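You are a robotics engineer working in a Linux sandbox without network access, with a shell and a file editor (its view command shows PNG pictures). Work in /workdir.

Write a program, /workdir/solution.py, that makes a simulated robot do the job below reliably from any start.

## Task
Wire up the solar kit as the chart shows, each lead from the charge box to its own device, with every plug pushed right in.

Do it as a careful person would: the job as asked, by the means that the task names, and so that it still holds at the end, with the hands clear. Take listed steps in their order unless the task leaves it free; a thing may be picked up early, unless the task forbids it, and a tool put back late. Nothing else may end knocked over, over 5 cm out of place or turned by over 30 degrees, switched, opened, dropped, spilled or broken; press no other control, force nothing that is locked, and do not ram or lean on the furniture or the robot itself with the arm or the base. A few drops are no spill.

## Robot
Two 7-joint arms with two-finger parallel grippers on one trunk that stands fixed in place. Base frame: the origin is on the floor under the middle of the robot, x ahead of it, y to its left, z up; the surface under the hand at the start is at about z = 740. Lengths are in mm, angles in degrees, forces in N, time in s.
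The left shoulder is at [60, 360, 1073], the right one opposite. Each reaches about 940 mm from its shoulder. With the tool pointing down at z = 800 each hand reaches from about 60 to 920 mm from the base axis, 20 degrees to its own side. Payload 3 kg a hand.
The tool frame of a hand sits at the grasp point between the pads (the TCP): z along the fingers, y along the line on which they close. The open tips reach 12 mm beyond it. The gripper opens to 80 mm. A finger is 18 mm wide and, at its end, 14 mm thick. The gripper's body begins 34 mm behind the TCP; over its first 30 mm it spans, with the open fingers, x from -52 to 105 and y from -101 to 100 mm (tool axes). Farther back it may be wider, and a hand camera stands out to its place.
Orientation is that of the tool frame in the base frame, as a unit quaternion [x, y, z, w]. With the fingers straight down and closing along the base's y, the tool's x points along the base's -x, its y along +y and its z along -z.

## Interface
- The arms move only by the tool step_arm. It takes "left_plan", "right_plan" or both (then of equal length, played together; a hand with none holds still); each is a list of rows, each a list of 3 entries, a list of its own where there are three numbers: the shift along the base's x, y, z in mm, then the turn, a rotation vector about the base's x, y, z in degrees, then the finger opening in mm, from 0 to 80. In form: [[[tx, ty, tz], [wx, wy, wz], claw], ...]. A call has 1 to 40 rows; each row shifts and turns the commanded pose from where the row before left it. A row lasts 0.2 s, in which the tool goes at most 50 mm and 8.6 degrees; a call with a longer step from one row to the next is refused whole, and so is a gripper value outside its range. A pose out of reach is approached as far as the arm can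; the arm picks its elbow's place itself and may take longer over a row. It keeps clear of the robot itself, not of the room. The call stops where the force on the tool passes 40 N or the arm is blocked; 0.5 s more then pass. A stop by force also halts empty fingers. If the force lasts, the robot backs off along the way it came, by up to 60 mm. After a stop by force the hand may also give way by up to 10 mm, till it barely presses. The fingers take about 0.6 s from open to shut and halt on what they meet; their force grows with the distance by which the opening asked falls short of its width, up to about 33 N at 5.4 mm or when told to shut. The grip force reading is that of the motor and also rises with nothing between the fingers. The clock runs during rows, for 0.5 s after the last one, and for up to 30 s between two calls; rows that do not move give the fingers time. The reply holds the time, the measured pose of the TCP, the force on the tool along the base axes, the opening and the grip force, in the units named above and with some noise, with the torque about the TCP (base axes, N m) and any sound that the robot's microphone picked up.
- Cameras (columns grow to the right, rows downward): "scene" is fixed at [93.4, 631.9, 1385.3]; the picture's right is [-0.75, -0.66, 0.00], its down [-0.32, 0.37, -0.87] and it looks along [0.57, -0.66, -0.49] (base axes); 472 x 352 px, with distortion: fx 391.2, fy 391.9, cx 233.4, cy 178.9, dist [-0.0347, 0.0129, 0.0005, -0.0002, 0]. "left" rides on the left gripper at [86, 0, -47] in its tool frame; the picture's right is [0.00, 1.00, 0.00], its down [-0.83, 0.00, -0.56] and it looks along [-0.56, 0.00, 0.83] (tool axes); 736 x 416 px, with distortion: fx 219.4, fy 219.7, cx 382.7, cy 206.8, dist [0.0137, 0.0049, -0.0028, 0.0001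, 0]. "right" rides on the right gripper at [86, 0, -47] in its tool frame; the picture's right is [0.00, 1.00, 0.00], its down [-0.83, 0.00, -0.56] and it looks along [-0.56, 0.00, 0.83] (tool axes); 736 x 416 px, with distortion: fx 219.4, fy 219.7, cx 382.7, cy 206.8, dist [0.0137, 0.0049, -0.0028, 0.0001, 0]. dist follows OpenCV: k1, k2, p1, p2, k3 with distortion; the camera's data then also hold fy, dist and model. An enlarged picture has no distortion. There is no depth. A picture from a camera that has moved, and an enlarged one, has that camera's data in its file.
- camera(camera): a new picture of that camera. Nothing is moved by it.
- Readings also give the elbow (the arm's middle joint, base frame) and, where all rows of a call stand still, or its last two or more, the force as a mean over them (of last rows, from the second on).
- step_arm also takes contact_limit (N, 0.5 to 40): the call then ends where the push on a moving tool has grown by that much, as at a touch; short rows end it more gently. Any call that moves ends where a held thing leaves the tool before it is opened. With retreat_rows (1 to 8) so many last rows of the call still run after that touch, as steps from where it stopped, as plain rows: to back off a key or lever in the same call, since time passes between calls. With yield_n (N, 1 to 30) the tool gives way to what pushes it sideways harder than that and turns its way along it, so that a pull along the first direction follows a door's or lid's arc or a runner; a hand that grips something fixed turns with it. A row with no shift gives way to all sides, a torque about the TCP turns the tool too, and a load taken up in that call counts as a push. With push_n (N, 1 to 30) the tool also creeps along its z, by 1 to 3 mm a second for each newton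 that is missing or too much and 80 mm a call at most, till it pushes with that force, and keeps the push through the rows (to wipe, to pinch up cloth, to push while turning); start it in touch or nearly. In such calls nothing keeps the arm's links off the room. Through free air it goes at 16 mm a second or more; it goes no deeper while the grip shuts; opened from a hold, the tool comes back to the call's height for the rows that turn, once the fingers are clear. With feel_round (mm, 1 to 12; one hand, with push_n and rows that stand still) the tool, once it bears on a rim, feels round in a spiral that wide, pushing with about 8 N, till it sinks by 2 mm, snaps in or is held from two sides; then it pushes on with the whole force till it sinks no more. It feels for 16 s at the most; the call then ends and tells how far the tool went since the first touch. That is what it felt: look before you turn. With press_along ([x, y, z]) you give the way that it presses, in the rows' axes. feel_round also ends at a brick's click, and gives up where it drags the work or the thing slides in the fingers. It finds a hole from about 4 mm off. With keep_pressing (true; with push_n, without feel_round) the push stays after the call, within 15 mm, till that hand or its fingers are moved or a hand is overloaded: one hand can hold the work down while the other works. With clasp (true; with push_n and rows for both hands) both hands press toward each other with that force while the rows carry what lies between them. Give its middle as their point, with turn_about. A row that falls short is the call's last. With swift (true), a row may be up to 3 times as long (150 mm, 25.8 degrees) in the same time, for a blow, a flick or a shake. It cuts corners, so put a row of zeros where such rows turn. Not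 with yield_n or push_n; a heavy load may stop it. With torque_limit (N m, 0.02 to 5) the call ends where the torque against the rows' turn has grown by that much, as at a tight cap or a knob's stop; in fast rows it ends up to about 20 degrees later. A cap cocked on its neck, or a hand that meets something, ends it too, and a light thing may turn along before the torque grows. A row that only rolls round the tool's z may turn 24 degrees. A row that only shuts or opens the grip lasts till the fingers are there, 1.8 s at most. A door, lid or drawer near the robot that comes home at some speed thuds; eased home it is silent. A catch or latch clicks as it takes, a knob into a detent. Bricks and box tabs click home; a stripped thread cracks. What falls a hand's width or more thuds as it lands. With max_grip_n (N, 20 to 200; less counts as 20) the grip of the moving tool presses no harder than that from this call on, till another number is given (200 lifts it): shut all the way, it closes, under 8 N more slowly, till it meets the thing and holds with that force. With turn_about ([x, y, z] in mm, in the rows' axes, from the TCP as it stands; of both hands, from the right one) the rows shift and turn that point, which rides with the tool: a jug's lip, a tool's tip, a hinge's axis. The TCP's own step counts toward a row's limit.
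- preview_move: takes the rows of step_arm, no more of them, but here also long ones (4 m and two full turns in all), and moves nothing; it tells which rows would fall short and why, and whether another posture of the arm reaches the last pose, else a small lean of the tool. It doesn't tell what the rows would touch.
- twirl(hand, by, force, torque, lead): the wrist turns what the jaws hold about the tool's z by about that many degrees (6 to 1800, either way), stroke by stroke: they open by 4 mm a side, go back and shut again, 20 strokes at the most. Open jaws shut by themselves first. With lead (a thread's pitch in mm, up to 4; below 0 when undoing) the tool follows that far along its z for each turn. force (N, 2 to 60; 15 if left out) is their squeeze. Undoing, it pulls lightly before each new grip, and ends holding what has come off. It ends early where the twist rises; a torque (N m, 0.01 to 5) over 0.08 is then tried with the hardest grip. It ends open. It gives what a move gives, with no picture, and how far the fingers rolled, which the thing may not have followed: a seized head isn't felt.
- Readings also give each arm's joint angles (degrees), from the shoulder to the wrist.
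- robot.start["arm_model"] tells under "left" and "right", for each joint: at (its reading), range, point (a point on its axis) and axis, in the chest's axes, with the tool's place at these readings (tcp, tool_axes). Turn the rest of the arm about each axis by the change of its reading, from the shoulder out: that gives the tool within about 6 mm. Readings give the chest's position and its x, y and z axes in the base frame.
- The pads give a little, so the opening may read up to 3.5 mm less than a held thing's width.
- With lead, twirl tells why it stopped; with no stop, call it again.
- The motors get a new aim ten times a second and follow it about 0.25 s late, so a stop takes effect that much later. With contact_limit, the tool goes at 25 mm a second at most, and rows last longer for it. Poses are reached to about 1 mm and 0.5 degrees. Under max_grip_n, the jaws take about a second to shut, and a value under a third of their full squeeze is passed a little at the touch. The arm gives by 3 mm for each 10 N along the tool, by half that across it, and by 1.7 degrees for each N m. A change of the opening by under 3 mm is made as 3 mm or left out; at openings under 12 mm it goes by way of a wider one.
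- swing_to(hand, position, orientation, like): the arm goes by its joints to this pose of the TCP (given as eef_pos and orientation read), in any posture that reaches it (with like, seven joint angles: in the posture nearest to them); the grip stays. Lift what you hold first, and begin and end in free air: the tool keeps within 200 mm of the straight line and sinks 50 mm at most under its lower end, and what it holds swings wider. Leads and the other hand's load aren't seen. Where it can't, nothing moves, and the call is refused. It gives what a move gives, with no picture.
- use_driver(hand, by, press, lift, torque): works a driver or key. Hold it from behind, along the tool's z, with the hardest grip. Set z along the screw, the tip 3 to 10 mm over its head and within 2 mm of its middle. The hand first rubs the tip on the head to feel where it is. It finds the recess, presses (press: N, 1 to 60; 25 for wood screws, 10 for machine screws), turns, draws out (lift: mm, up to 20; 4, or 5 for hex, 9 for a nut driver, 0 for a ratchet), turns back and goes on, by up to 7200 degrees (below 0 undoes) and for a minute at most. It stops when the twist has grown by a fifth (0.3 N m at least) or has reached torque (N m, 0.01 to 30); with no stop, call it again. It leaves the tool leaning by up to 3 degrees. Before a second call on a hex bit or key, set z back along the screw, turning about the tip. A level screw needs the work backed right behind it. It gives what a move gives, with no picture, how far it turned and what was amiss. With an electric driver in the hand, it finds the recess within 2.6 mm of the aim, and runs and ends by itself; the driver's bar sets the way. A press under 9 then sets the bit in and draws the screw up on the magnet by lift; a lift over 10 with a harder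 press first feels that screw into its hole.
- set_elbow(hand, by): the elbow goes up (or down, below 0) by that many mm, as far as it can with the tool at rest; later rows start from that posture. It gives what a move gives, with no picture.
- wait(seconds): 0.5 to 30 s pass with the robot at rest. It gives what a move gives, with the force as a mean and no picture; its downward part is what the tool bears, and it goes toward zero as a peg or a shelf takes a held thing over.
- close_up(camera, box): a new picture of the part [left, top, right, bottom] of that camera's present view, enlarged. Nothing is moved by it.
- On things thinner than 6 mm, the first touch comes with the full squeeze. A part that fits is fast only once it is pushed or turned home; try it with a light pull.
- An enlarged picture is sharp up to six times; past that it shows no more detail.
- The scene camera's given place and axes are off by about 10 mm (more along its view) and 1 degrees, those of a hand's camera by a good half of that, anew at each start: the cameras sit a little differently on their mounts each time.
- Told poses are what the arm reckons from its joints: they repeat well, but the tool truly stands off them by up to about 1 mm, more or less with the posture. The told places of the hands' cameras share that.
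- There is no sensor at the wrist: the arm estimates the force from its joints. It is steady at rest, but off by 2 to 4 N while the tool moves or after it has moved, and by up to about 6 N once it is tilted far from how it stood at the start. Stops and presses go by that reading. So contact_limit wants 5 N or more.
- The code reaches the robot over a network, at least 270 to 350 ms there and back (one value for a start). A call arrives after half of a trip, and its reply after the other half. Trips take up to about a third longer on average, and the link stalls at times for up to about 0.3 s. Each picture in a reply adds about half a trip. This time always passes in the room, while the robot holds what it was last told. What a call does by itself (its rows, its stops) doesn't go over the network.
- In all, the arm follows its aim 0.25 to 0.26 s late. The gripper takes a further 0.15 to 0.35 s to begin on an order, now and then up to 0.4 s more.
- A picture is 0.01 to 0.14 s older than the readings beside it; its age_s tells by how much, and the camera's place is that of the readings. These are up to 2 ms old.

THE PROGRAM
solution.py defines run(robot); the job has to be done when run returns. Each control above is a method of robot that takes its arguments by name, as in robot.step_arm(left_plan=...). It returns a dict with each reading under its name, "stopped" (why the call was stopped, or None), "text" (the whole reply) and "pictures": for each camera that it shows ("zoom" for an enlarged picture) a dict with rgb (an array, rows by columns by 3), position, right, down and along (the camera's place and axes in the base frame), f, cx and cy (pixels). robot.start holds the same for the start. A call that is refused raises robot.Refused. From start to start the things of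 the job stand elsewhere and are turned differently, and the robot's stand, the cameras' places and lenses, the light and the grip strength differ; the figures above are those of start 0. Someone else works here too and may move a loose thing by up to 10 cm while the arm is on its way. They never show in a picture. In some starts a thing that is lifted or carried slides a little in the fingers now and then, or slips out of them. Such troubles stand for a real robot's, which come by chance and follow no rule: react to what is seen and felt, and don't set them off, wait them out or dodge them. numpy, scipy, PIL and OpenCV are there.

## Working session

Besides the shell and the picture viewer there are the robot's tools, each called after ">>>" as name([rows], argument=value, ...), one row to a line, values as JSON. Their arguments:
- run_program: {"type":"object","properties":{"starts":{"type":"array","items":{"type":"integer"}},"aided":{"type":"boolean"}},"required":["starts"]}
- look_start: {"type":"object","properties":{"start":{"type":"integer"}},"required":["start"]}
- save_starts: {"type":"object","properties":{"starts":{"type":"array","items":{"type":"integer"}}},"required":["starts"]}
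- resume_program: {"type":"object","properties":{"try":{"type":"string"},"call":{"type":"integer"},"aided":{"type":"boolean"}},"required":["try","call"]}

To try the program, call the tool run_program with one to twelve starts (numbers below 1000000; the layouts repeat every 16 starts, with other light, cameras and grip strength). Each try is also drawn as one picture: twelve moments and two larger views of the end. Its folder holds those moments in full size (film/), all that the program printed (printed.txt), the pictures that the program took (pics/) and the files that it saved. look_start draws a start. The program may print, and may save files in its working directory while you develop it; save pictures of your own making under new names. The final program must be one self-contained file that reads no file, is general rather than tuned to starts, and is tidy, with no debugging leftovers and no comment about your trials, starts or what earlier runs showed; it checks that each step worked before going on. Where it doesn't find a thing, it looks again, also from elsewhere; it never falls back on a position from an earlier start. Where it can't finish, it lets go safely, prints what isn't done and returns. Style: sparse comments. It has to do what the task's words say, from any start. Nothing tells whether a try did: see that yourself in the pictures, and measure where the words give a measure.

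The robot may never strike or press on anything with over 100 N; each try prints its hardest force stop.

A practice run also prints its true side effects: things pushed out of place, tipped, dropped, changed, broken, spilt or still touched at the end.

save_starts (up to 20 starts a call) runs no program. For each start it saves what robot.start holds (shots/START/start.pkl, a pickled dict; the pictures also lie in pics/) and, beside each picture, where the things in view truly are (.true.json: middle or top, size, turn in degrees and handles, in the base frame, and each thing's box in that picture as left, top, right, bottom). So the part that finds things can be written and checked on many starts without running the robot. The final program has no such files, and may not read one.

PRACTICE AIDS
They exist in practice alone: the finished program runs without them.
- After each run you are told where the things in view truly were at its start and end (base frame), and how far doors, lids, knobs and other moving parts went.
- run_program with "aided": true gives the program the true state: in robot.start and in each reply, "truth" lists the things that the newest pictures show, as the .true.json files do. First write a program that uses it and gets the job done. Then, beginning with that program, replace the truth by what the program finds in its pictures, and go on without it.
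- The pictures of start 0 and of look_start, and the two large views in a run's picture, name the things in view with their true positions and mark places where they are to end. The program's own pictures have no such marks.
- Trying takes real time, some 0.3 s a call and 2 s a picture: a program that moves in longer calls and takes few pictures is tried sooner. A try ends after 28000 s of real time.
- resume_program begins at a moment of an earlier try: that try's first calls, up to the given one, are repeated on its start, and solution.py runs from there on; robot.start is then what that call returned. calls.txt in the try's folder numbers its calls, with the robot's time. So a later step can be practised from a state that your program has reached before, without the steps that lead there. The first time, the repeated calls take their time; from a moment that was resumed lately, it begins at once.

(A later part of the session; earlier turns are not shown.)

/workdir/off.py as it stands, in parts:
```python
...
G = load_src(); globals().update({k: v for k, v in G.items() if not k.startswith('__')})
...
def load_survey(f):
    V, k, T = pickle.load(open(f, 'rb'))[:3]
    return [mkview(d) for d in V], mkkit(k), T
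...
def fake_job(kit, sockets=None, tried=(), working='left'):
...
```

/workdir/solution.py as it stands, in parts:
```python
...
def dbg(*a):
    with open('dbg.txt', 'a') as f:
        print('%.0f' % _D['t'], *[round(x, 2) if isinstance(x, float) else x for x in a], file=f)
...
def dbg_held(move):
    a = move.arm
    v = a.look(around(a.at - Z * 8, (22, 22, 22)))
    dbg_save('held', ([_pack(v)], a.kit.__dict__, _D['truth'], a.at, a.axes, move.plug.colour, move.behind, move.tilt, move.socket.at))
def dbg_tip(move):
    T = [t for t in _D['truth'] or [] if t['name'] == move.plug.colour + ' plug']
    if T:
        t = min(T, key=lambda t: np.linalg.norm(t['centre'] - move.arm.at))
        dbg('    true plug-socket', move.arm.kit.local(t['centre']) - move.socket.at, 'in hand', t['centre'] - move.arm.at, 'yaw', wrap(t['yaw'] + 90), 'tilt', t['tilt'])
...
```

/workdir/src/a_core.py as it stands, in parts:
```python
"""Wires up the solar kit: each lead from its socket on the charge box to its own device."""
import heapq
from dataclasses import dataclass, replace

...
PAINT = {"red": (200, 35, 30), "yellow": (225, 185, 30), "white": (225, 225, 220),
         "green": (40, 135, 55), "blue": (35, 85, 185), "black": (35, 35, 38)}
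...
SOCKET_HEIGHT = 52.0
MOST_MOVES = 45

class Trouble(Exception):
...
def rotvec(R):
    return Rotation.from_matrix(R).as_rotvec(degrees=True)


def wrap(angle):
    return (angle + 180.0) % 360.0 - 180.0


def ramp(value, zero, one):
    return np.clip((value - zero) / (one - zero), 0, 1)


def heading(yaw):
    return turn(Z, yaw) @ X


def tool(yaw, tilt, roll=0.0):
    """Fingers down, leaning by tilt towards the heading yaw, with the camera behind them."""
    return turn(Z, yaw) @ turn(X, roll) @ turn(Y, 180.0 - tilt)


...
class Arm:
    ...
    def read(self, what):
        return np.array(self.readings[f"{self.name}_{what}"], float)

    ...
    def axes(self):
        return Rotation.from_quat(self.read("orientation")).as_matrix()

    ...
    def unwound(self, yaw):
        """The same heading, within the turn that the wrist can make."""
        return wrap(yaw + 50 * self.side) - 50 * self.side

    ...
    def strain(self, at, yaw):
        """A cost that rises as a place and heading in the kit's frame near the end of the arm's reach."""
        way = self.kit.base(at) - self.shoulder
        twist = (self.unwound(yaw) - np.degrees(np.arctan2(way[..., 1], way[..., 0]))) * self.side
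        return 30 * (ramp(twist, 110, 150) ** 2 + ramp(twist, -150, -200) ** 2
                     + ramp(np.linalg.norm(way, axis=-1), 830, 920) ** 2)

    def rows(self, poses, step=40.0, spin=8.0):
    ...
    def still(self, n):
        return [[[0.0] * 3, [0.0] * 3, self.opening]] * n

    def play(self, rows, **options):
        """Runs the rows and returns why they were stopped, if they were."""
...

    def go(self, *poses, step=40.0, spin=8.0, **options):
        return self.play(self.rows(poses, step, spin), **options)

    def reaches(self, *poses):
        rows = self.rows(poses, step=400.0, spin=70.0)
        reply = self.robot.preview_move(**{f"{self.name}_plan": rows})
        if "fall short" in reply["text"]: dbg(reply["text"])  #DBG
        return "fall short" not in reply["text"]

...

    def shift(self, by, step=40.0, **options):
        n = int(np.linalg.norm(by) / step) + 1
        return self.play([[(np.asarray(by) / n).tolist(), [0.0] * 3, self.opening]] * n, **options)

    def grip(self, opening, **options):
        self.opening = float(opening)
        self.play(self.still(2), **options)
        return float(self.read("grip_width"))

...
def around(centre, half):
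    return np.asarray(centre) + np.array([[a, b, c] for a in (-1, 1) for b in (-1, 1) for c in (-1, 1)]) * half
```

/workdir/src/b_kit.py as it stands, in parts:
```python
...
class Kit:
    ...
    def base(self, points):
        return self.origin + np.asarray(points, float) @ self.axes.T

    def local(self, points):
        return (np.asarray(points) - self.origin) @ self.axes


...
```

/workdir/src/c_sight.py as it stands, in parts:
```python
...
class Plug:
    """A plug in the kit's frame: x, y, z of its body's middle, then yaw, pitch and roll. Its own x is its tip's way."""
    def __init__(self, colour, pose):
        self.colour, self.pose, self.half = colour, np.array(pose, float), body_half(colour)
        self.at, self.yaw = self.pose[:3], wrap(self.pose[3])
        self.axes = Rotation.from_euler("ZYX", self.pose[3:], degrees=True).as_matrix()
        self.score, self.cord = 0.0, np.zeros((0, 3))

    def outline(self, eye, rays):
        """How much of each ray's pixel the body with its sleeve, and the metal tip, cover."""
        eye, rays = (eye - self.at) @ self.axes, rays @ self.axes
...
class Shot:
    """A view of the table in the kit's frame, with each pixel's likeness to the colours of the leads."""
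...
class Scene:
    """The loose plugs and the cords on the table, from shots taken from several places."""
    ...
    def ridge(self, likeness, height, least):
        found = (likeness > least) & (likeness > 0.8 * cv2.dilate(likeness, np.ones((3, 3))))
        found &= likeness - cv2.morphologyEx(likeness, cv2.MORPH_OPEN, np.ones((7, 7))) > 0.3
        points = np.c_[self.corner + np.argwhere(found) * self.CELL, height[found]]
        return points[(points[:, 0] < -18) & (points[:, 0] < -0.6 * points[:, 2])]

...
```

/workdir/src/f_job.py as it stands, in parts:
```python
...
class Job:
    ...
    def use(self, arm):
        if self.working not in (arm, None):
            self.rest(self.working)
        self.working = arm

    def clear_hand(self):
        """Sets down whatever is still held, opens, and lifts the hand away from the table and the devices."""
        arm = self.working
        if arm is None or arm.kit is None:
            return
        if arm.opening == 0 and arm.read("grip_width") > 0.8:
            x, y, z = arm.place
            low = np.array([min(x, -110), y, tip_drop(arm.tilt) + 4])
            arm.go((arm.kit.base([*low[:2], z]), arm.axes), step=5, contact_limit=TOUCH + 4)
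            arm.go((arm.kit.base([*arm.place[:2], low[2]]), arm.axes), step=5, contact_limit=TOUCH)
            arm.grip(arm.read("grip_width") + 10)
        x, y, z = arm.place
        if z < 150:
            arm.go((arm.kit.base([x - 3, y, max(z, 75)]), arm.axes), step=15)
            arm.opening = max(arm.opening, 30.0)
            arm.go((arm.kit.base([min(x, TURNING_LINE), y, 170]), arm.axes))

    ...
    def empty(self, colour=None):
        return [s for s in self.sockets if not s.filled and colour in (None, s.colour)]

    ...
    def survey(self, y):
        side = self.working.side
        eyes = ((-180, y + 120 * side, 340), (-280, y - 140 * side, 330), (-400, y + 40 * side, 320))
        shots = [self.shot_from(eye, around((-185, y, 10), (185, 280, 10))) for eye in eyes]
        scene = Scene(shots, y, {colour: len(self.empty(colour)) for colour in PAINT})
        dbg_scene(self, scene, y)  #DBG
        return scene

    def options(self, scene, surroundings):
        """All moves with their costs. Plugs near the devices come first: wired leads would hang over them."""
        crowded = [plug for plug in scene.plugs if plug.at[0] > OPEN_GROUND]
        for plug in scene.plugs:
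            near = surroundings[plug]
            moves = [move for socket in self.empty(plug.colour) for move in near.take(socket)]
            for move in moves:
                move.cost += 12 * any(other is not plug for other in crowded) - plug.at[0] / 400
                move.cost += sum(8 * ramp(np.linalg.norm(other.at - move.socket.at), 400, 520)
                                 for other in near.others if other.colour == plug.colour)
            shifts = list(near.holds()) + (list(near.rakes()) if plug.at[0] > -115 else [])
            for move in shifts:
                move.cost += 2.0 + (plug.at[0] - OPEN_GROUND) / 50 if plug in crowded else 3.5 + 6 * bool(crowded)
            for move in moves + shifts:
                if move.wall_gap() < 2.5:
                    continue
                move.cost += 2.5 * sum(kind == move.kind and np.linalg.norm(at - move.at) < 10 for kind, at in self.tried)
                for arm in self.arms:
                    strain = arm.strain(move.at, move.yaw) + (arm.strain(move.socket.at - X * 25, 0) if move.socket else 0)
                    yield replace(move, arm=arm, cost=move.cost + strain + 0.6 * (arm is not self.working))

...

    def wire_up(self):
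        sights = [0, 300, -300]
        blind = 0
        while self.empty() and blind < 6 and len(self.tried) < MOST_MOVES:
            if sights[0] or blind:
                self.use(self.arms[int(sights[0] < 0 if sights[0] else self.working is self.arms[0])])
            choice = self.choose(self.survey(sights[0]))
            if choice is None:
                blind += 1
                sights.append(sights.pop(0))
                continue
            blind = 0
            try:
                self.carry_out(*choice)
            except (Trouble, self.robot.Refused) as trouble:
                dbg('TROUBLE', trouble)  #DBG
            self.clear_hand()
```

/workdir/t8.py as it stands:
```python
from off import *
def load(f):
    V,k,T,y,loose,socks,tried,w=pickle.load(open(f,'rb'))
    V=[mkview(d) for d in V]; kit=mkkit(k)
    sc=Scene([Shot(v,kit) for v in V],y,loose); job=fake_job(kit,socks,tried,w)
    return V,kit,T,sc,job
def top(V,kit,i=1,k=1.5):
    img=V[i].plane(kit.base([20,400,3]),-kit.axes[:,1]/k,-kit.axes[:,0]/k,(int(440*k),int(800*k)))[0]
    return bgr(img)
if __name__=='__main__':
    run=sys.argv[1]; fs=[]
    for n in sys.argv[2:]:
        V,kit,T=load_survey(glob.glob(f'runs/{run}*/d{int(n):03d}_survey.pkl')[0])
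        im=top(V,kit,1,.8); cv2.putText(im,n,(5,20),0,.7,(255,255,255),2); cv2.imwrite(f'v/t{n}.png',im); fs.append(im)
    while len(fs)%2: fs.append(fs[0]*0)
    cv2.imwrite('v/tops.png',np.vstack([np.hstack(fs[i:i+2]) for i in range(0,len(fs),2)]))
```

View /workdir/v/edge.png

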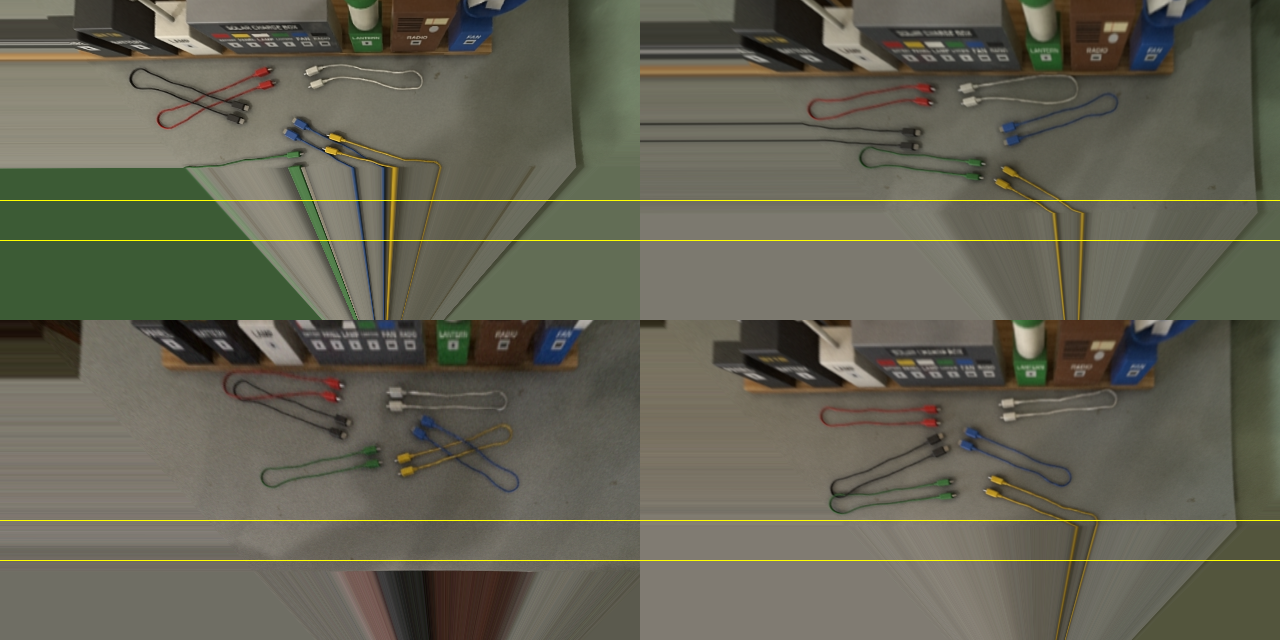

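```bash
cd /workdir && mkdir -p old && cp -r src old/src_013 && cat > src/d_plan.py <<'E'
# ---- ways to get at a plug ----

FINGER = 14.5
CORD_LENGTH = 530.0
HAND_PARTS = [((0, 0, -72), (18, 101, 38)), ((-35, 0, -62), (17, 45, 17)), ((69, 0, -72), (19, 30, 25)),
              ((77, 0, -82), (28, 30, 20)), ((0, 0, -190), (50, 50, 80))]
HAND_CORNERS = np.vstack([around(*part) for part in HAND_PARTS])


def tip_drop(tilt):
    """How far the fingers reach below the TCP."""
    return 12 * np.cos(np.radians(tilt)) + 9 * abs(np.sin(np.radians(tilt)))


def hand_reach(yaw, tilt):
    """How far the hand stands out from the TCP towards the devices."""
    return (HAND_CORNERS @ tool(yaw, tilt)[0]).max()


def hand_gaps(q):
    return np.min([(abs(q - centre) - half).max(-1) for centre, half in HAND_PARTS], 0)


def distances(points, others):
    return cKDTree(others).query(points)[0] if len(others) else np.full(np.shape(points)[:-1], np.inf)


def wired_path(sockets):
    """About where a lead will lie between its two sockets."""
    a, b = (socket.at[1] for socket in sockets)
    t = np.linspace(0, np.pi, 60)
    return np.c_[-40 - (CORD_LENGTH - 0.62 * abs(a - b)) / 1.87 * abs(np.sin(t)) ** 0.8, (a + b + (a - b) * np.cos(t)) / 2]


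@dataclass(eq=False)
class Socket:
    """The radio is the tallest thing in the row: the hand must lean back further and hold the plug shorter there."""
    colour: str
    owner: str
    at: np.ndarray
    filled: bool = False

    def __post_init__(self):
        self.tilt, self.set_back = (31.0, 11.0) if self.owner == "radio" else (28.0, 8.0)
        self.plug = Plug(self.colour, [*(self.at - X * 15.5), 0, 0, 0])

    def bars(self, plug):
        """Whether a plug seated here would keep the hand from that loose one."""
        nearest = -hand_reach(plug.yaw, 28) - 4
        poses = [([min(plug.at[0], nearest), plug.at[1], 16], tool(plug.yaw, 28))]
        if plug.at[0] > nearest:
            poses.append((plug.at - heading(plug.yaw) * 10 + (16, 0, 15), tool(0, 30)))
        return any(hand_gaps((self.plug.points() - at) @ R).min() < 7 for at, R in poses)


@dataclass(eq=False)
class Move:
    """A way to get at a plug: where the hand goes down, in the kit's frame, and what it does from there."""
    kind: str
    plug: Plug
    at: np.ndarray
    yaw: float
    tilt: float
    opening: float
    cost: float
    widths: tuple = (0.0, 0.0)
    behind: float = 0.0
    twist: float = 0.0
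    arm: Arm = None
    socket: Socket = None

    def wall_gap(self):
        return -self.at[0] - hand_reach(self.yaw, self.tilt)


class Surroundings:
    """Everything on the table but one plug and the first stretch of its cord."""

    def __init__(self, scene, plug, sockets):
        self.plug, self.sockets = plug, sockets
        self.others = [p for p in scene.plugs if p is not plug]
        seated = [socket.plug for socket in sockets if socket.filled]
        self.solid = np.vstack([p.points() for p in self.others + seated] + [np.zeros((0, 3))])
        own = np.vstack([plug.at - plug.axes[:, 0] * 25, plug.cord[:32]])
        self.cords = np.vstack([points[distances(points[:, :2], own[:, :2]) > 5] if colour == plug.colour else points
                                for colour, points in scene.cords.items()])
        for other in scene.plugs:
            q = (self.cords - other.at) @ other.axes
            glint = (abs(q - (21, 0, 0)) < (7, other.half[1] - 1, 7)).all(1)
            self.cords = self.cords[~glint & ~(abs(q + (0, 0, 4)) < other.half + (1, 0.5, 0)).all(1)]
        drawn_out = Plug(plug.colour, [-122, *plug.pose[1:]])
        self.open_ground = -158 if any(s.filled and s.bars(drawn_out) for s in sockets) else -122

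    def hindrance(self, move):
        """A cost for all that the hand would meet or pinch on its way down."""
        R, cost = tool(move.yaw, move.tilt), 0.0
        for points, size, many, weights in ((self.solid, 1.5, 2, (14, 14)), (self.cords, 2.5, 10, (8, 0.6))):
            points = points[(abs(points - move.at) < 135).all(1)]
            q = (points - move.at - np.array([0, 8, 16, 30, 45])[:, None, None] * Z) @ R
            flare = 0.6 * np.clip(-4 - q[..., 2], 0, 24)
            fingers = np.max([abs(q[..., 0]) - 9, abs(q[..., 1]) - move.opening / 2 - FINGER - flare, q[..., 2] - 12], 0)
            for gaps, weight in zip((fingers, hand_gaps(q)), weights):
                cost += weight * np.tanh(ramp(gaps.min(0), size, size - 3).sum() / many)
        return cost

    def crossed(self, start, end):
        """Whether a cord lies across this stretch of the plug's length."""
        q = (self.cords - self.plug.at) @ self.plug.axes
        return np.sum((q[:, 0] > start) & (q[:, 0] < end) & (abs(q[:, 1]) < 14) & (q[:, 2] > 3)) > 4

    def in_lane(self):
        """The plugs that lie where this one has to be drawn out."""
        tail = self.plug.at - heading(self.plug.yaw) * 8
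        return [p for p in self.others if abs(p.at[1] - tail[1]) < 48 and self.open_ground - 26 < p.at[0] < self.plug.at[0]]

    def takes(self, socket):
        """The grip that plugs in: by the rear of the body, with the hand leaning back from the socket."""
        plug, width = self.plug, 2 * self.plug.half[1]
        tilt = min(socket.tilt - plug.sag, 34)
        at = plug.at - heading(plug.yaw) * socket.set_back
        at[2] = tip_drop(tilt) + 1.0 + max(plug.raised + socket.set_back * np.sin(np.radians(plug.sag)), 0)
        askew = ramp(abs(plug.sag), 5, 14) * 6 + ramp(plug.raised, 2, 9) * 4
        for slack, cost in ((9, 0.0), (5, 0.6)):
            yield Move("plug in", plug, at, plug.yaw, tilt, width + slack, cost + askew,
                       (width - 2.5, width + 1), socket.set_back, socket=socket)

    def holds(self):
        """Grips that will do to lay the plug elsewhere: by its body, sleeve or tip, or by its cord."""
        plug, width = self.plug, 2 * self.plug.half[1]
        spots = []
        for along, size, cost in ((0, width, 0.0), (-8, width, 0.1), (8, width, 0.3), (-27.5, 9, 0.8), (27.5, 12, 2.0)):
            point = plug.at + plug.axes[:, 0] * along
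            for floor, high in ((max(point[2] - 6, 1.0), 0.0), (max(point[2] - 3, 5.2), 0.5)):
                spots += [(point, plug.yaw, floor, size + slack, -along, cost + high + tight)
                          for slack, tight in ((10, 0.0), (5, 0.7))]
        for i in range(1, min(len(plug.cord) - 1, 20), 2):
            way = plug.cord[i - 1] - plug.cord[i + 1]
            floor = max(plug.cord[i, 2] - 8, 0.5)
            spots.append((plug.cord[i], np.degrees(np.arctan2(way[1], way[0])), floor, 14, 30 + 5 * i, 2.5 + 0.25 * i))
        for point, yaw, floor, opening, behind, cost in spots:
            for tilt, twist in ((0, 0), (0, 180)) + ((20, 0), (20, 180), (20, 20), (20, -20)) * int(point[0] > -115):
                at = np.array([*point[:2], floor + tip_drop(tilt)]) - heading(yaw + twist) * tilt / 8
                skewed = twist % 180 != 0
                yield Move("lay aside", plug, at, yaw + twist, tilt, opening + 7 * skewed,
                           cost + tilt / 40 + 0.3 * (twist == 180) + skewed, (0.8, width + 5), behind, twist)

    def rakes(self):
        """Shut fingers go down behind a plug that lies too near the devices for a grip, and draw it out."""
        plug, points = self.plug, self.plug.points()
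        for along, cost in ((-8, 0.0), (0, 0.3), (-16, 0.3), (10, 1.0)):
            point = plug.at + plug.axes[:, 0] * along
            far_side = points[abs(points[:, 1] - point[1]) < FINGER + 2, 0].max()
            for tilt in (18, 30, 35):
                heel = np.array([9, 0, 12]) @ tool(0, tilt)[0]
                wanted = far_side - heel + 6 * np.tan(np.radians(tilt)) + 2.5
                at = np.array([min(wanted, -hand_reach(0, tilt) - 3), point[1], max(point[2] + 0.5, 6.5) + tip_drop(tilt)])
                short = wanted - at[0]
                yield Move("draw out", plug, at, 0.0, tilt, 0.0, 1.0 + cost + tilt / 60 + 0.03 * short ** 2)

    def resting_places(self, move, next_arm):
        """Poses (x, y, yaw) on open ground from which the next arm can take the plug, the best first."""
        plug = self.plug
        x, y, yaw = np.mgrid[-318:-149:12, -264:265:12, -90:91:15].reshape(3, -1).astype(float)
        places, ways = np.c_[x, y], np.c_[np.cos(np.radians(yaw)), np.sin(np.radians(yaw))]
        loops = np.vstack([wired_path(pair) for pair in zip(self.sockets[::2], self.sockets[1::2])
                           if pair[0].colour != plug.colour and not (pair[0].filled and pair[1].filled)] + [np.zeros((0, 2))])
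        fast = [s.at for s in self.sockets if s.filled and s.colour == plug.colour]
        cost = sum(weight * ramp(distances(places + ways * along, points[:, :2]), clear, 5) ** 1.5
                   for along, points, clear, weight in ((-4, self.solid, 46, 30), (-4, self.cords, 38, 10),
                                                        (-55, self.solid, 28, 4), (-105, self.solid, 45, 4),
                                                        (0, loops, 50, 0 if fast else 1.5)))
        cord = plug.cord[:40]
        anchor = cord[-1, :2] + (cord[-1, :2] - cord[-4, :2]) / 3 * (40 - len(cord))
        pull = places - ways * 80 - anchor
        stretch = np.linalg.norm(pull, axis=1) - 145
        bend = wrap(np.degrees(np.arctan2(pull[:, 1], pull[:, 0])) - yaw)
        cost += 3 * ramp(stretch, 0, -120) + 3 * ramp(stretch, 60, 260) + (bend / 110) ** 2
        trail = anchor + pull * np.linspace(0, 1, 12)[:, None, None]
        for other in self.others:
            cost += 1.5 * ramp(np.linalg.norm(trail - other.at[:2], axis=2).min(0), 45, 15)
        for end in fast:
            cost += 20 * ramp(np.linalg.norm(places - ways * 80 - end[:2], axis=1), 380, 480)
        cost += np.linalg.norm(places - plug.at[:2], axis=1) / 150
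        hands, arm = places - ways * move.behind, move.arm
        cost += 10 * ramp(hands[:, 0], -330, -360) + arm.strain(np.c_[hands, 0 * x], yaw + move.twist)
        cost += 20 * (abs(arm.unwound(yaw + move.twist) - arm.unwound(move.yaw) - yaw + plug.yaw) > 180)
        cost += next_arm.strain(np.c_[places, 0 * x], yaw + 0.3 * bend + 12 * next_arm.side)
        return np.c_[x, y, yaw][np.argsort(cost)]


E
cat > src/e_hands.py <<'E'
# ---- the handling ----

TURNING_LINE = -145.0
TOUCH = 8.0


def route(arm, at, yaw, tilt, height):
    """Poses that lead to the given height before a place. All turning is done well away from the devices."""
    here, yaw, tilt = arm.place, arm.unwound(yaw), min(tilt, 18)
    start = np.array([min(here[0], TURNING_LINE), here[1], here[2]])
    end = np.array([min(at[0], TURNING_LINE), at[1], height])
    return [(arm.kit.base(start), arm.axes), arm.pose((start + end) / 2, (arm.yaw + yaw) / 2, (arm.tilt + tilt) / 2),
            arm.pose(end, yaw, tilt)]


def way_to(move):
    arm = move.arm
    stand_off = X * max(15 - move.wall_gap(), 0)
    poses = [arm.pose(move.at + lift, move.yaw, move.tilt) for lift in (Z * 62 - stand_off, Z * 24 - stand_off, Z * 18, 0)]
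    return route(arm, move.at, move.yaw, move.tilt, 115) + poses


def reach(arm, *poses, **options):
    stopped = arm.go(*poses, **options)
    if stopped or np.linalg.norm(arm.at - poses[-1][0]) > 6 or np.linalg.norm(rotvec(poses[-1][1] @ arm.axes.T)) > 4:
        raise Trouble(f"the {arm.name} hand was held up on its way")


def go_down(move, may_stop_short):
    arm, poses = move.arm, way_to(move)
    arm.opening = float(move.opening)
    reach(arm, *poses[:3], settle=1)
    reach(arm, *poses[3:5], step=22, spin=4, settle=2)
    arm.go(*poses[5:], step=3.5, contact_limit=TOUCH)
    if np.linalg.norm(arm.at - poses[-1][0]) > may_stop_short:
        raise Trouble("something lies under the fingers")


def check_grip(move):
    if not move.widths[0] <= move.arm.read("grip_width") <= move.widths[1]:
        raise Trouble(f"the {move.plug.colour} plug is not in the fingers as it should be")


def pick_up(move, near, height):
    """Grips the plug, slides it out from under any cord and lifts it. Returns its tip in the tool's frame."""
    arm, plug = move.arm, move.plug
    go_down(move, 3.0 if move.socket else 5.5)
    arm.grip(0)
    try:
        check_grip(move)
    except Trouble:
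        arm.grip(move.opening)
        raise
    tip = plug.at + heading(plug.yaw) * 25
    tip[2] = plug.half[2] + plug.raised - 25 * np.sin(np.radians(plug.sag))
    tip = (tip - (arm.place + move.at) / 2) @ tool(move.yaw, move.tilt) * (1, 0, 1)
    stations = [arm.place + Z * 3]
    if near.crossed(-min(move.behind, 30), 27):
        stations.append(stations[0] - heading(plug.yaw) * 45 + Z * 3)
    elif move.behind < 0 and near.crossed(-20, -move.behind):
        stations.append(stations[0] + heading(plug.yaw) * 45 + Z * 3)
    stations[-1][0] = min(stations[-1][0], max(stations[0][0], TURNING_LINE))
    stations.append([*stations[-1][:2], height])
    reach(arm, *(arm.pose(p, move.yaw, move.tilt) for p in stations), step=14)
    check_grip(move)
    return tip


def carry(move, at, yaw, height, guarded):
    """Once other leads are fast a cord can snag, so the hand then goes slowly and stops at a pull."""
    options = {"contact_limit": TOUCH + 2} if guarded else {}
    reach(move.arm, *route(move.arm, at, yaw, move.tilt, height), step=18, spin=6, **options)
    check_grip(move)


def carrying_height(move):
    return 62 + 0.6 * max(move.behind - 30, 0)


def way_down(move, place):
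    """The plug comes in nose first, so that its cord trails straight and does not turn it back."""
    way, floor = heading(place[2]), tip_drop(move.tilt) + 1.5
    at = np.array([*place[:2], floor if move.behind > 45 else max(move.at[2] - move.plug.raised + 0.7, floor)])
    at -= way * move.behind
    start = at - way * min(65, (at[0] + 370) / max(way[0], 0.1))
    return [[*start[:2], carrying_height(move)], at - way * 20 + Z * 18, at + Z * 10, at]


def lay_down(move, places, guarded):
    arm = move.arm
    for place in places[:400:40]:
        stations, yaw = way_down(move, place), place[2] + move.twist
        poses = [arm.pose(p, yaw, move.tilt) for p in stations]
        if arm.reaches(*route(arm, stations[0], yaw, move.tilt, stations[0][2]), *poses):
            dbg('place', place)  #DBG
            carry(move, stations[0], yaw, stations[0][2], guarded)
            arm.go(*poses[1:], contact_limit=TOUCH)
            arm.grip(arm.read("grip_width") + 9)
            return
    raise Trouble("no place to lay the plug down")


def draw_out(move, near):
    arm = move.arm
    go_down(move, 9.0)
    goal = np.array([min(near.open_ground + 14, move.at[0] - 40), move.at[1], move.at[2] - tip_drop(move.tilt) + tip_drop(15)])
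    reach(arm, arm.pose(move.at - X * 12, 0, move.tilt), arm.pose(goal, 0, 15), step=5, contact_limit=TOUCH + 4)
    arm.go(arm.pose(goal + (6, 0, 12), 0, 15), step=14)


def push_home(arm, rim, tip):
    """Pushes until the plug snaps in, rocking it a little if it binds in the socket."""
    ahead = arm.kit.axes[:, 0].tolist()
    if "snap" not in arm.heard:
        arm.play(arm.still(7), push_n=24, press_along=ahead)
    rocking = [[(sign * shift).tolist(), (sign * twist).tolist(), 0.0] for shift, twist in ((-0.6 * Z, -Y), (0.5 * Y, Z))
               for sign in (1, 1, 0, -1, -1, -1, 0, 1)]
    if "snap" not in arm.heard and arm.place[0] > rim + 3.5:
        arm.play(arm.still(4) + rocking, push_n=30, press_along=ahead, turn_about=(arm.axes @ tip).tolist())
    return "snap" in arm.heard


def plug_in(move, tip):
    arm, socket = move.arm, move.socket
    tilt = max(move.tilt + move.plug.sag, socket.tilt - 1) + 1
    at_rim = socket.at - tool(0, tilt) @ tip

    def pose(ahead, up=0):
        return arm.pose(at_rim + (ahead, 0, up), 0, tilt)

    reach(arm, pose(-45, 24), pose(-18), step=18, spin=4, settle=2)
    dbg_held(move)  #DBG
    for spiral in (0, 4, 8):
        check_grip(move)
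        arm.heard = ""
        if not arm.go(pose(-4), step=4, contact_limit=TOUCH, settle=1):
            arm.go(pose(9 if spiral == 0 else -1.5), step=1.5, contact_limit=6)
        dbg('depth', arm.place[0] - at_rim[0]); dbg_tip(move)  #DBG
        if spiral:
            arm.play(arm.still(10), push_n=22, press_along=arm.kit.axes[:, 0].tolist(), feel_round=spiral)
            dbg_tip(move)  #DBG
        if push_home(arm, at_rim[0], tip):
            socket.filled = True
            arm.grip(move.widths[1] + 7)
            dbg('seated', spiral, arm.place - at_rim); dbg_tip(move)  #DBG
            return
        dbg('not seated', arm.place - at_rim); dbg_tip(move)  #DBG
        arm.go((arm.kit.base([min(arm.place[0] - 8, at_rim[0] - 6), *arm.place[1:]]), arm.axes), step=3)
    reach(arm, pose(-45, 24), step=10)


E
python3 - <<'E'
import re
s=open('/workdir/src/a_core.py').read()
s=s.replace('''    def go(self, *poses, step=40.0, spin=8.0, **options):
        return self.play(self.rows(poses, step, spin), **options)''','''    def go(self, *poses, step=40.0, spin=8.0, settle=0, **options):
        return self.play(self.rows(poses, step, spin) + self.still(settle), **options)''')
s=s.replace('ramp(twist, 110, 150)','ramp(twist, 95, 135)')
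s=s.replace('''    def shift(self, by, step=40.0, **options):
        n = int(np.linalg.norm(by) / step) + 1
        return self.play([[(np.asarray(by) / n).tolist(), [0.0] * 3, self.opening]] * n, **options)

''','')
s=s.replace('MOST_MOVES = 45','MOST_MOVES = 30').replace('import heapq\n','')
open('/workdir/src/a_core.py','w').write(s)
s=open('/workdir/src/c_sight.py').read()
s=s.replace('''        self.score, self.cord = 0.0, np.zeros((0, 3))
''','''        self.score, self.cord = 0.0, np.zeros((0, 3))
        trust = ramp(self.at[2] - self.half[2], 1.0, 2.0)
        self.raised, self.sag = trust * (self.at[2] - self.half[2]), trust * self.pose[4]
''')
s=s.replace('''        points = np.c_[self.corner + np.argwhere(found) * self.CELL, height[found]]
''','''        points = np.c_[self.corner + np.argwhere(found) * self.CELL, np.where(height > 6, height, 2)[found]]
''')
open('/workdir/src/c_sight.py','w').write(s)
s=open('/workdir/src/f_job.py').read()
a=s.index('    def options(self'); b=s.index('    def wire_up')
s=s[:a]+'''    def pair(self, colour):
        return [s for s in self.sockets if s.colour == colour]

    def priced(self, near, moves):
        """The moves for either arm, with what hinders them added to their cost; the cheapest first."""
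        priced = []
        for move in sorted(moves, key=lambda m: m.cost):
            if move.wall_gap() < 2.5 or sum(m.cost < move.cost for m in priced) > 3:
                continue
            cost = move.cost + near.hindrance(move)
            cost += 2.5 * sum(kind == move.kind and np.linalg.norm(at - move.at) < 10 for kind, at in self.tried)
            for arm in self.arms:
                strain = arm.strain(move.at, move.yaw) + (arm.strain(move.socket.at - X * 25, 0) if move.socket else 0)
                priced.append(replace(move, arm=arm, cost=cost + strain + 0.5 * (arm is not self.working)))
        return sorted(priced, key=lambda m: m.cost)

    def lead_cost(self, colour, scene):
        """Leads that are begun come first, then those that get least in the way of the other plugs."""
        if len(self.empty(colour)) == 1:
            return -3.0
        others = [plug for plug in scene.plugs if plug.colour != colour]
        path = wired_path(self.pair(colour))
        return sum(0.5 * ramp(distances(plug.at[:2], path), 60, 20) + any(s.bars(plug) for s in self.empty(colour))
                   for plug in others)

    def options(self, scene, surroundings):
        """All moves, the best first. A plug is only moved aside to make it or another one ready for plugging in."""
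        turns = {colour: self.lead_cost(colour, scene) for colour in {plug.colour for plug in scene.plugs}}
        barring = {s: [plug for plug in scene.plugs if s.bars(plug)] for s in self.empty()}
        takes = {(plug, s): self.priced(near, near.takes(s)) for plug, near in surroundings.items()
                 for s in self.empty(plug.colour)}
        ease = {(plug, s): moves[0].cost if moves and set(barring[s]) <= {plug} else 20 for (plug, s), moves in takes.items()}
        moves, purpose = [], {}
        for (plug, socket), ways in takes.items():
            barred = any(p is not plug and (s is socket or p.colour != plug.colour)
                         for s in self.empty(plug.colour) for p in barring[s])
            rest = sum(min(cost, 3) / 2 for (p, s), cost in ease.items() if s.colour == plug.colour and p is not plug and s is not socket)
            moves += [replace(move, cost=move.cost + turns[plug.colour] + rest + 9 * barred) for move in ways]
        for plug in sorted(scene.plugs, key=lambda p: -p.at[0]):
            leads = {s.colour for s in barring if plug in barring[s] and s.colour != plug.colour}
            if min(ease[plug, s] for s in self.empty(plug.colour)) > 3:
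                leads.add(plug.colour)
            near = surroundings[plug]
            purpose[plug] = min([turns.get(colour, 5) + 3 for colour in leads] + [purpose.get(plug, 14)])
            ways = self.priced(near, near.holds())
            if plug.at[0] > near.open_ground + 8:
                rakes = self.priced(near, near.rakes())
                if rakes and rakes[0].cost < min([move.cost for move in ways], default=np.inf):
                    purpose.update({p: min(purpose[plug], purpose.get(p, 14)) for p in near.in_lane()})
                ways += [replace(move, cost=move.cost + 6 * len(near.in_lane())) for move in rakes]
            moves += [replace(move, cost=move.cost + purpose[plug]) for move in ways]
        dbg('   turns', {c[:3]: round(float(t), 1) for c, t in turns.items()}, 'ease', [(p.colour[:3], s.owner[:3], round(float(c), 1)) for (p, s), c in ease.items() if c < 20])  #DBG
        return sorted(moves, key=lambda m: m.cost)

    def choose(self, scene):
        surroundings = {plug: Surroundings(scene, plug, self.sockets) for plug in scene.plugs}
        for move in self.options(scene, surroundings)[:12]:
            if move.cost < 25:
                self.use(move.arm)
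                dbg('MOVE', move.kind, move.plug.colour, move.arm.name, move.at, 'yaw %.0f tilt %.0f open %.0f behind %.0f cost %.1f' % (move.yaw, move.tilt, move.opening, move.behind, move.cost), move.socket.owner if move.socket else '')  #DBG
                if move.arm.reaches(*way_to(move)):
                    return move, surroundings[move.plug]
                self.tried.append((move.kind, move.at))
        return None

    def carry_out(self, move, near):
        self.tried.append((move.kind, move.at))
        guarded = any(s.filled for s in self.sockets)
        if move.kind == "draw out":
            draw_out(move, near)
            return
        tip = pick_up(move, near, 85 if move.socket else carrying_height(move))
        if move.socket:
            carry(move, move.socket.at, 0, 90, guarded)
            plug_in(move, tip)
            if move.socket.filled:
                return
        next_arm = self.arms[int(self.empty(move.plug.colour)[-1].at[1] < 0)]
        lay_down(move, near.resting_places(move, next_arm), guarded)

'''+s[b:]
s=s.replace('''        x, y, z = arm.place
        if z < 150:
            arm.go((arm.kit.base([x - 3, y, max(z, 75)]), arm.axes), step=15)
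            arm.opening = max(arm.opening, 30.0)
            arm.go((arm.kit.base([min(x, TURNING_LINE), y, 170]), arm.axes))
''','''        if arm.place[2] < 150:
            x, y, z = arm.kit.local(arm.at - arm.axes[:, 2] * 20 * (arm.axes[0, 2] > 0))
            stations = [x, y, z], [x - 3, y, max(z + 15, 75)], [min(x, TURNING_LINE), y, 170]
            arm.go(*((arm.kit.base(p), arm.axes) for p in stations), step=24)
''')
open('/workdir/src/f_job.py','w').write(s)
E
cat > t7.py <<'E'
from t8 import *
G['dbg']=lambda *a: print(*a) if a[0]=='MOVE' or len(sys.argv)>2 else None
def straight(p,n=45): return np.array([[*(p.at-heading(p.yaw)*(30+5*i))[:2],2] for i in range(n)])
for d in sorted(glob.glob(sys.argv[1])):
    f=sorted(glob.glob(d+'/d*survey.pkl'))[0 if '013' in d else -1]; print(f)
    V,kit,T=load_survey(f)
    sc=Scene([Shot(v,kit) for v in V],0,{c:2 for c in PAINT}); job=fake_job(kit); t0=time.time()
    for k in range(32):
        if not sc.plugs: break
        ch=job.choose(sc)
        if ch is None: print('none'); break
        move,sur=ch; p=move.plug; c=p.colour; job.tried.append((move.kind,move.at))
        sc.plugs.remove(p); sc.cords[c]=sc.cords[c][distances(sc.cords[c][:,:2],np.vstack([p.cord,p.points()])[:,:2])>7]
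        if move.socket:
            move.socket.filled=True
            if not job.empty(c): sc.cords[c]=sc.cords[c][:0]
            continue
        if move.kind=='draw out': q=Plug(c,[sur.open_ground,p.at[1],p.half[2],90*np.sign(p.yaw),0,0])
        else:
            pl=sur.resting_places(move,job.arms[int(job.empty(c)[-1].at[1]<0)])[0]; print('      ->',pl)
            q=Plug(c,[*pl[:2],p.half[2],pl[2]+.2*(p.yaw-pl[2]),0,0])
        q.cord=straight(q); sc.plugs.append(q)
    print('%d moves %.1f s'%(k,time.time()-t0))
E
python3 t7.py 'runs/01[23]*start[0]'; python3 t7.py 'runs/012*start2[46]'
```

```text
runs/013_start0/d001_survey.pkl
MOVE lay aside black left [-115.14  154.1    17.2 ] yaw -110 tilt 0 open 19 behind 28 cost 6.2 
      -> [-174.   72.    0.]
MOVE lay aside black left [-150.36  132.13   17.2 ] yaw -80 tilt 0 open 28 behind 0 cost 5.7 
      -> [-210.  144.   15.]
MOVE lay aside yellow left [-217.53 -139.56   17.2 ] yaw 251 tilt 0 open 19 behind 28 cost 7.4 
      -> [-150. -156.   30.]
MOVE lay aside yellow left [-247.79 -129.35   17.2 ] yaw 254 tilt 0 open 19 behind 28 cost 7.4 
      -> [-294.  -84.   15.]
MOVE lay aside blue left [-186.94   20.14   13.  ] yaw 61 tilt 0 open 22 behind -28 cost 8.3 
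      -> [-318.   48.   60.]
MOVE lay aside blue left [-160.48   -2.43   13.  ] yaw 60 tilt 0 open 22 behind -28 cost 8.3 
      -> [-150.   12.   60.]
MOVE lay aside green left [-249.84   17.98   13.  ] yaw -85 tilt 0 open 19 behind 28 cost 8.3 
      -> [-162.  -84.  -45.]
MOVE lay aside green left [-162.  -84.   13.] yaw -53 tilt 0 open 24 behind 0 cost 7.5 
      -> [-150.  -84.  -45.]
MOVE lay aside green left [-150.  -84.   13.] yaw -47 tilt 0 open 24 behind 0 cost 7.5 
      -> [-150.  -84.  -45.]
MOVE lay aside green left [-281.15  -12.4    17.2 ] yaw -84 tilt 0 open 24 behind 0 cost 8.0 
      -> [-306.  -24.  -15.]
MOVE lay aside green left [-306.  -24.   13.] yaw -29 tilt 0 open 24 behind 0 cost 7.5 
      -> [-318.  -36.  -15.]
MOVE lay aside green left [-318.  -36.   13.] yaw -18 tilt 0 open 24 behind 0 cost 7.5 
      -> [-318.  -36.  -15.]
MOVE lay aside green left [-169.34  -64.45   13.  ] yaw -45 tilt 0 open 19 behind 28 cost 8.3 
      -> [-150.  -84.  -45.]
MOVE lay aside green left [-344.49  -28.63   13.  ] yaw -16 tilt 0 open 19 behind 28 cost 8.3 
      -> [-306.  -24.  -30.]
MOVE lay aside green left [-330.48  -11.47   13.  ] yaw -27 tilt 0 open 19 behind 28 cost 8.3 
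      -> [-306.  -24.  -30.]
MOVE lay aside red left [-89.19 105.64  14.85] yaw -53 tilt 20 open 21 behind 45 cost 8.5 
      -> [-306.  120.  -90.]
MOVE plug in red left [-306.47  127.99   15.82] yaw -87 tilt 28 open 23 behind 8 cost 2.2 battery
MOVE draw out red left [-25.53  78.09  22.28] yaw 0 tilt 30 open 0 behind 0 cost 1.5 
MOVE plug in red left [-122.     78.64   15.82] yaw -90 tilt 28 open 23 behind 8 cost -3.0 charge box
MOVE plug in yellow left [-156.28 -160.95   15.82] yaw 38 tilt 28 open 23 behind 8 cost 0.8 charge box
MOVE plug in yellow left [-301.14  -87.61   15.82] yaw 27 tilt 28 open 23 behind 8 cost -3.0 panel
MOVE lay aside green left [-130.58 -103.47   13.  ] yaw -45 tilt 0 open 22 behind -28 cost 7.8 
      -> [-150. -156.  -60.]
MOVE lay aside green left [-150. -156.   13.] yaw -57 tilt 0 open 24 behind 0 cost 5.8 
      -> [-150. -180.  -60.]
MOVE lay aside green left [-150. -180.   13.] yaw -59 tilt 0 open 24 behind 0 cost 5.8 
      -> [-150. -180.  -60.]
MOVE lay aside green left [-163.8  -156.21   13.  ] yaw -60 tilt 0 open 19 behind 28 cost 6.6 
      -> [-150. -180.  -60.]
MOVE lay aside green left [-136.24 -203.81   13.  ] yaw -60 tilt 0 open 22 behind -28 cost 7.8 
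      -> [-150. -180.  -60.]
MOVE lay aside green left [-150. -180.   13.] yaw -60 tilt 0 open 24 behind 0 cost 8.3 
      -> [-150. -180.  -60.]
MOVE lay aside green left [-306.  -24.   13.] yaw -29 tilt 0 open 24 behind 0 cost 8.3 
      -> [-318.  -36.  -15.]
MOVE lay aside green left [-291.83  -44.45   13.  ] yaw -18 tilt 0 open 22 behind -28 cost 7.8 
      -> [-318.  -36.  -15.]
MOVE lay aside green left [-318.  -36.   13.] yaw -16 tilt 0 open 24 behind 0 cost 8.3 
      -> [-318.  -36.  -15.]
MOVE lay aside green left [-172.5  -141.03   12.5 ] yaw -60 tilt 0 open 14 behind 45 cost 9.0 
      -> [-150. -180.  -60.]
MOVE lay aside green left [-361.44  -24.27   12.5 ] yaw -15 tilt 0 open 14 behind 45 cost 9.0 
      -> [-282.  -72.  -15.]
31 moves 10.9 s
runs/012_start24/d005_survey.pkl
MOVE lay aside blue left [-110.49  -85.66   13.  ] yaw 275 tilt 0 open 19 behind 28 cost 5.9 
      -> [-150.  -72.   90.]
MOVE draw out blue left [-59.53 -63.01  20.75] yaw 0 tilt 18 open 0 behind 0 cost 6.1 
MOVE lay aside blue left [-149.56  -99.5    13.  ] yaw 271 tilt 0 open 19 behind 28 cost 5.9 
      -> [-306.  -84.   90.]
MOVE lay aside blue left [-122.    -55.04   13.  ] yaw 270 tilt 0 open 28 behind 0 cost 6.8 
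      -> [-150.    0.   90.]
MOVE lay aside green left [-240.97  -13.78   13.09] yaw -127 tilt 0 open 19 behind 28 cost 7.3 
      -> [-282.  264.   75.]
MOVE lay aside yellow left [-193.73 -137.38   13.18] yaw 293 tilt 0 open 19 behind 0 cost 8.0 
      -> [-150.  -72.    0.]
MOVE lay aside yellow left [-224.94 -150.52   13.09] yaw 294 tilt 0 open 24 behind 0 cost 7.3 
      -> [-150. -156.    0.]
MOVE lay aside green left [-268.11    5.92   13.  ] yaw -126 tilt 0 open 19 behind 28 cost 7.9 
      -> [-210.  -12.  -15.]
MOVE lay aside red left [-97.59 168.16  14.85] yaw -59 tilt 20 open 21 behind 85 cost 10.3 
      -> [-174.   72.  -90.]
MOVE plug in red left [-174.32   79.99   15.82] yaw -88 tilt 28 open 23 behind 8 cost 1.7 battery
MOVE draw out red left [-35.64  99.22  22.45] yaw 0 tilt 30 open 0 behind 0 cost 1.5 
MOVE plug in red left [-122.     99.42   15.82] yaw -90 tilt 28 open 19 behind 8 cost -2.4 charge box
MOVE plug in yellow left [-157.39  -75.07   15.82] yaw 23 tilt 28 open 23 behind 8 cost 11.2 charge box
MOVE plug in yellow left [-157.38 -159.09   15.82] yaw 23 tilt 28 open 23 behind 8 cost -3.0 panel
MOVE lay aside blue left [-150.    0.   13.] yaw 270 tilt 0 open 28 behind 0 cost 4.6 
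      -> [-150.   60.   90.]
MOVE lay aside blue left [-150.   60.   13.] yaw 270 tilt 0 open 28 behind 0 cost 4.6 
      -> [-150.  108.   90.]
MOVE draw out white right [ -72.43 -167.66   23.5 ] yaw 0 tilt 35 open 0 behind 0 cost 9.8 
MOVE lay aside white right [-122.   -152.13   13.  ] yaw 90 tilt 0 open 24 behind 0 cost 4.1 
      -> [-150. -156.    0.]
MOVE draw out white right [ -38.55 -151.04   23.05] yaw 0 tilt 18 open 0 behind 0 cost 5.7 
MOVE plug in blue right [-305.97  -92.     15.82] yaw 90 tilt 28 open 27 behind 8 cost 0.4 charge box
MOVE plug in blue right [-150.    100.     15.82] yaw 90 tilt 28 open 27 behind 8 cost -3.0 fan
MOVE lay aside white right [-122.   -115.75   13.  ] yaw 90 tilt 0 open 22 behind -28 cost 7.3 
      -> [-150.  -72.   15.]
MOVE plug in green right [-288.58  259.45   15.82] yaw 35 tilt 28 open 23 behind 8 cost 1.3 charge box
MOVE plug in green right [-216.37   -7.16   15.82] yaw -37 tilt 28 open 23 behind 8 cost -3.0 lantern
MOVE draw out black right [-77.81  -0.76  22.53] yaw 0 tilt 35 open 0 behind 0 cost 10.5 
MOVE lay aside black right [-158.      9.22   13.  ] yaw 90 tilt 0 open 28 behind 0 cost 3.8 
      -> [-150.  -12.  -30.]
MOVE plug in black right [-155.95   -6.65   15.82] yaw -42 tilt 28 open 27 behind 8 cost 2.0 charge box
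MOVE draw out black right [-42.74  17.38  20.69] yaw 0 tilt 18 open 0 behind 0 cost 1.3 
MOVE lay aside black right [-158.     36.93   13.  ] yaw 90 tilt 0 open 19 behind 28 cost 1.1 
      -> [-150.    0.  -30.]
MOVE plug in black right [-158.17    7.36   15.92] yaw -42 tilt 31 open 27 behind 11 cost -3.0 radio
MOVE plug in white right [-157.61 -158.47   15.82] yaw 18 tilt 28 open 23 behind 8 cost 4.0 charge box
MOVE plug in white left [-156.93  -76.     15.82] yaw 30 tilt 28 open 23 behind 8 cost 0.0 lamp
31 moves 6.8 s
runs/012_start26/d005_survey.pkl
MOVE lay aside black left [-123.06  117.33   13.  ] yaw -79 tilt 0 open 19 behind 28 cost 5.7 
      -> [-210.   96.    0.]
MOVE lay aside black left [-150.74   84.88   13.  ] yaw -80 tilt 0 open 28 behind 0 cost 5.6 
      -> [-150.  144.    0.]
MOVE draw out red left [-48.69  77.42  22.44] yaw 0 tilt 35 open 0 behind 0 cost 5.9 
MOVE plug in red left [-122.     69.83   15.82] yaw -90 tilt 28 open 23 behind 8 cost 2.2 battery
MOVE draw out red left [-19.78  61.81  22.39] yaw 0 tilt 35 open 0 behind 0 cost 2.1 
MOVE plug in red left [-122.     62.     15.82] yaw -90 tilt 28 open 23 behind 8 cost -0.5 charge box
MOVE plug in yellow right [-237.03 -164.62   15.82] yaw 114 tilt 28 open 19 behind 8 cost 4.5 charge box
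MOVE lay aside yellow right [-209.06 -143.9    13.2 ] yaw 113 tilt 0 open 24 behind 0 cost 0.0 
      -> [-174. -192.    0.]
MOVE plug in yellow left [-181.39 -195.08   15.82] yaw 23 tilt 28 open 23 behind 8 cost -2.5 panel
MOVE draw out white left [ -66.52 -144.25   22.88] yaw 0 tilt 35 open 0 behind 0 cost 5.3 
MOVE lay aside white left [-122.   -136.27   17.2 ] yaw 270 tilt 0 open 24 behind 0 cost 4.5 
      -> [-162. -228.    0.]
MOVE plug in white left [-169.61 -230.47   15.82] yaw 18 tilt 28 open 23 behind 8 cost 2.2 charge box
MOVE draw out white left [ -32.28 -142.13   23.03] yaw 0 tilt 30 open 0 behind 0 cost 1.5 
MOVE plug in black left [-217.7    98.18   15.82] yaw -16 tilt 28 open 27 behind 8 cost 0.6 charge box
MOVE plug in black right [-160.57  147.04   15.92] yaw -16 tilt 31 open 27 behind 11 cost -2.5 radio
MOVE lay aside white right [-122.   -161.63   17.2 ] yaw 90 tilt 0 open 19 behind 28 cost 1.3 
      -> [-174. -192.    0.]
MOVE plug in white left [-181.61 -194.47   15.82] yaw 18 tilt 28 open 23 behind 8 cost 0.0 lamp
MOVE lay aside blue left [-132.67  -40.91   13.  ] yaw 282 tilt 0 open 19 behind 28 cost 4.1 
      -> [-198.  -84.   75.]
MOVE plug in blue right [-169.94  -28.93   15.82] yaw 102 tilt 28 open 27 behind 8 cost 0.8 charge box
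MOVE plug in blue right [-199.33  -91.89   15.82] yaw 80 tilt 28 open 27 behind 8 cost -3.0 fan
MOVE plug in green left [-232.28  -16.19   15.82] yaw -74 tilt 28 open 19 behind 8 cost 2.1 charge box
MOVE plug in green left [-264.58  -25.84   15.82] yaw -74 tilt 28 open 23 behind 8 cost -2.0 lantern
22 moves 6.0 s
```

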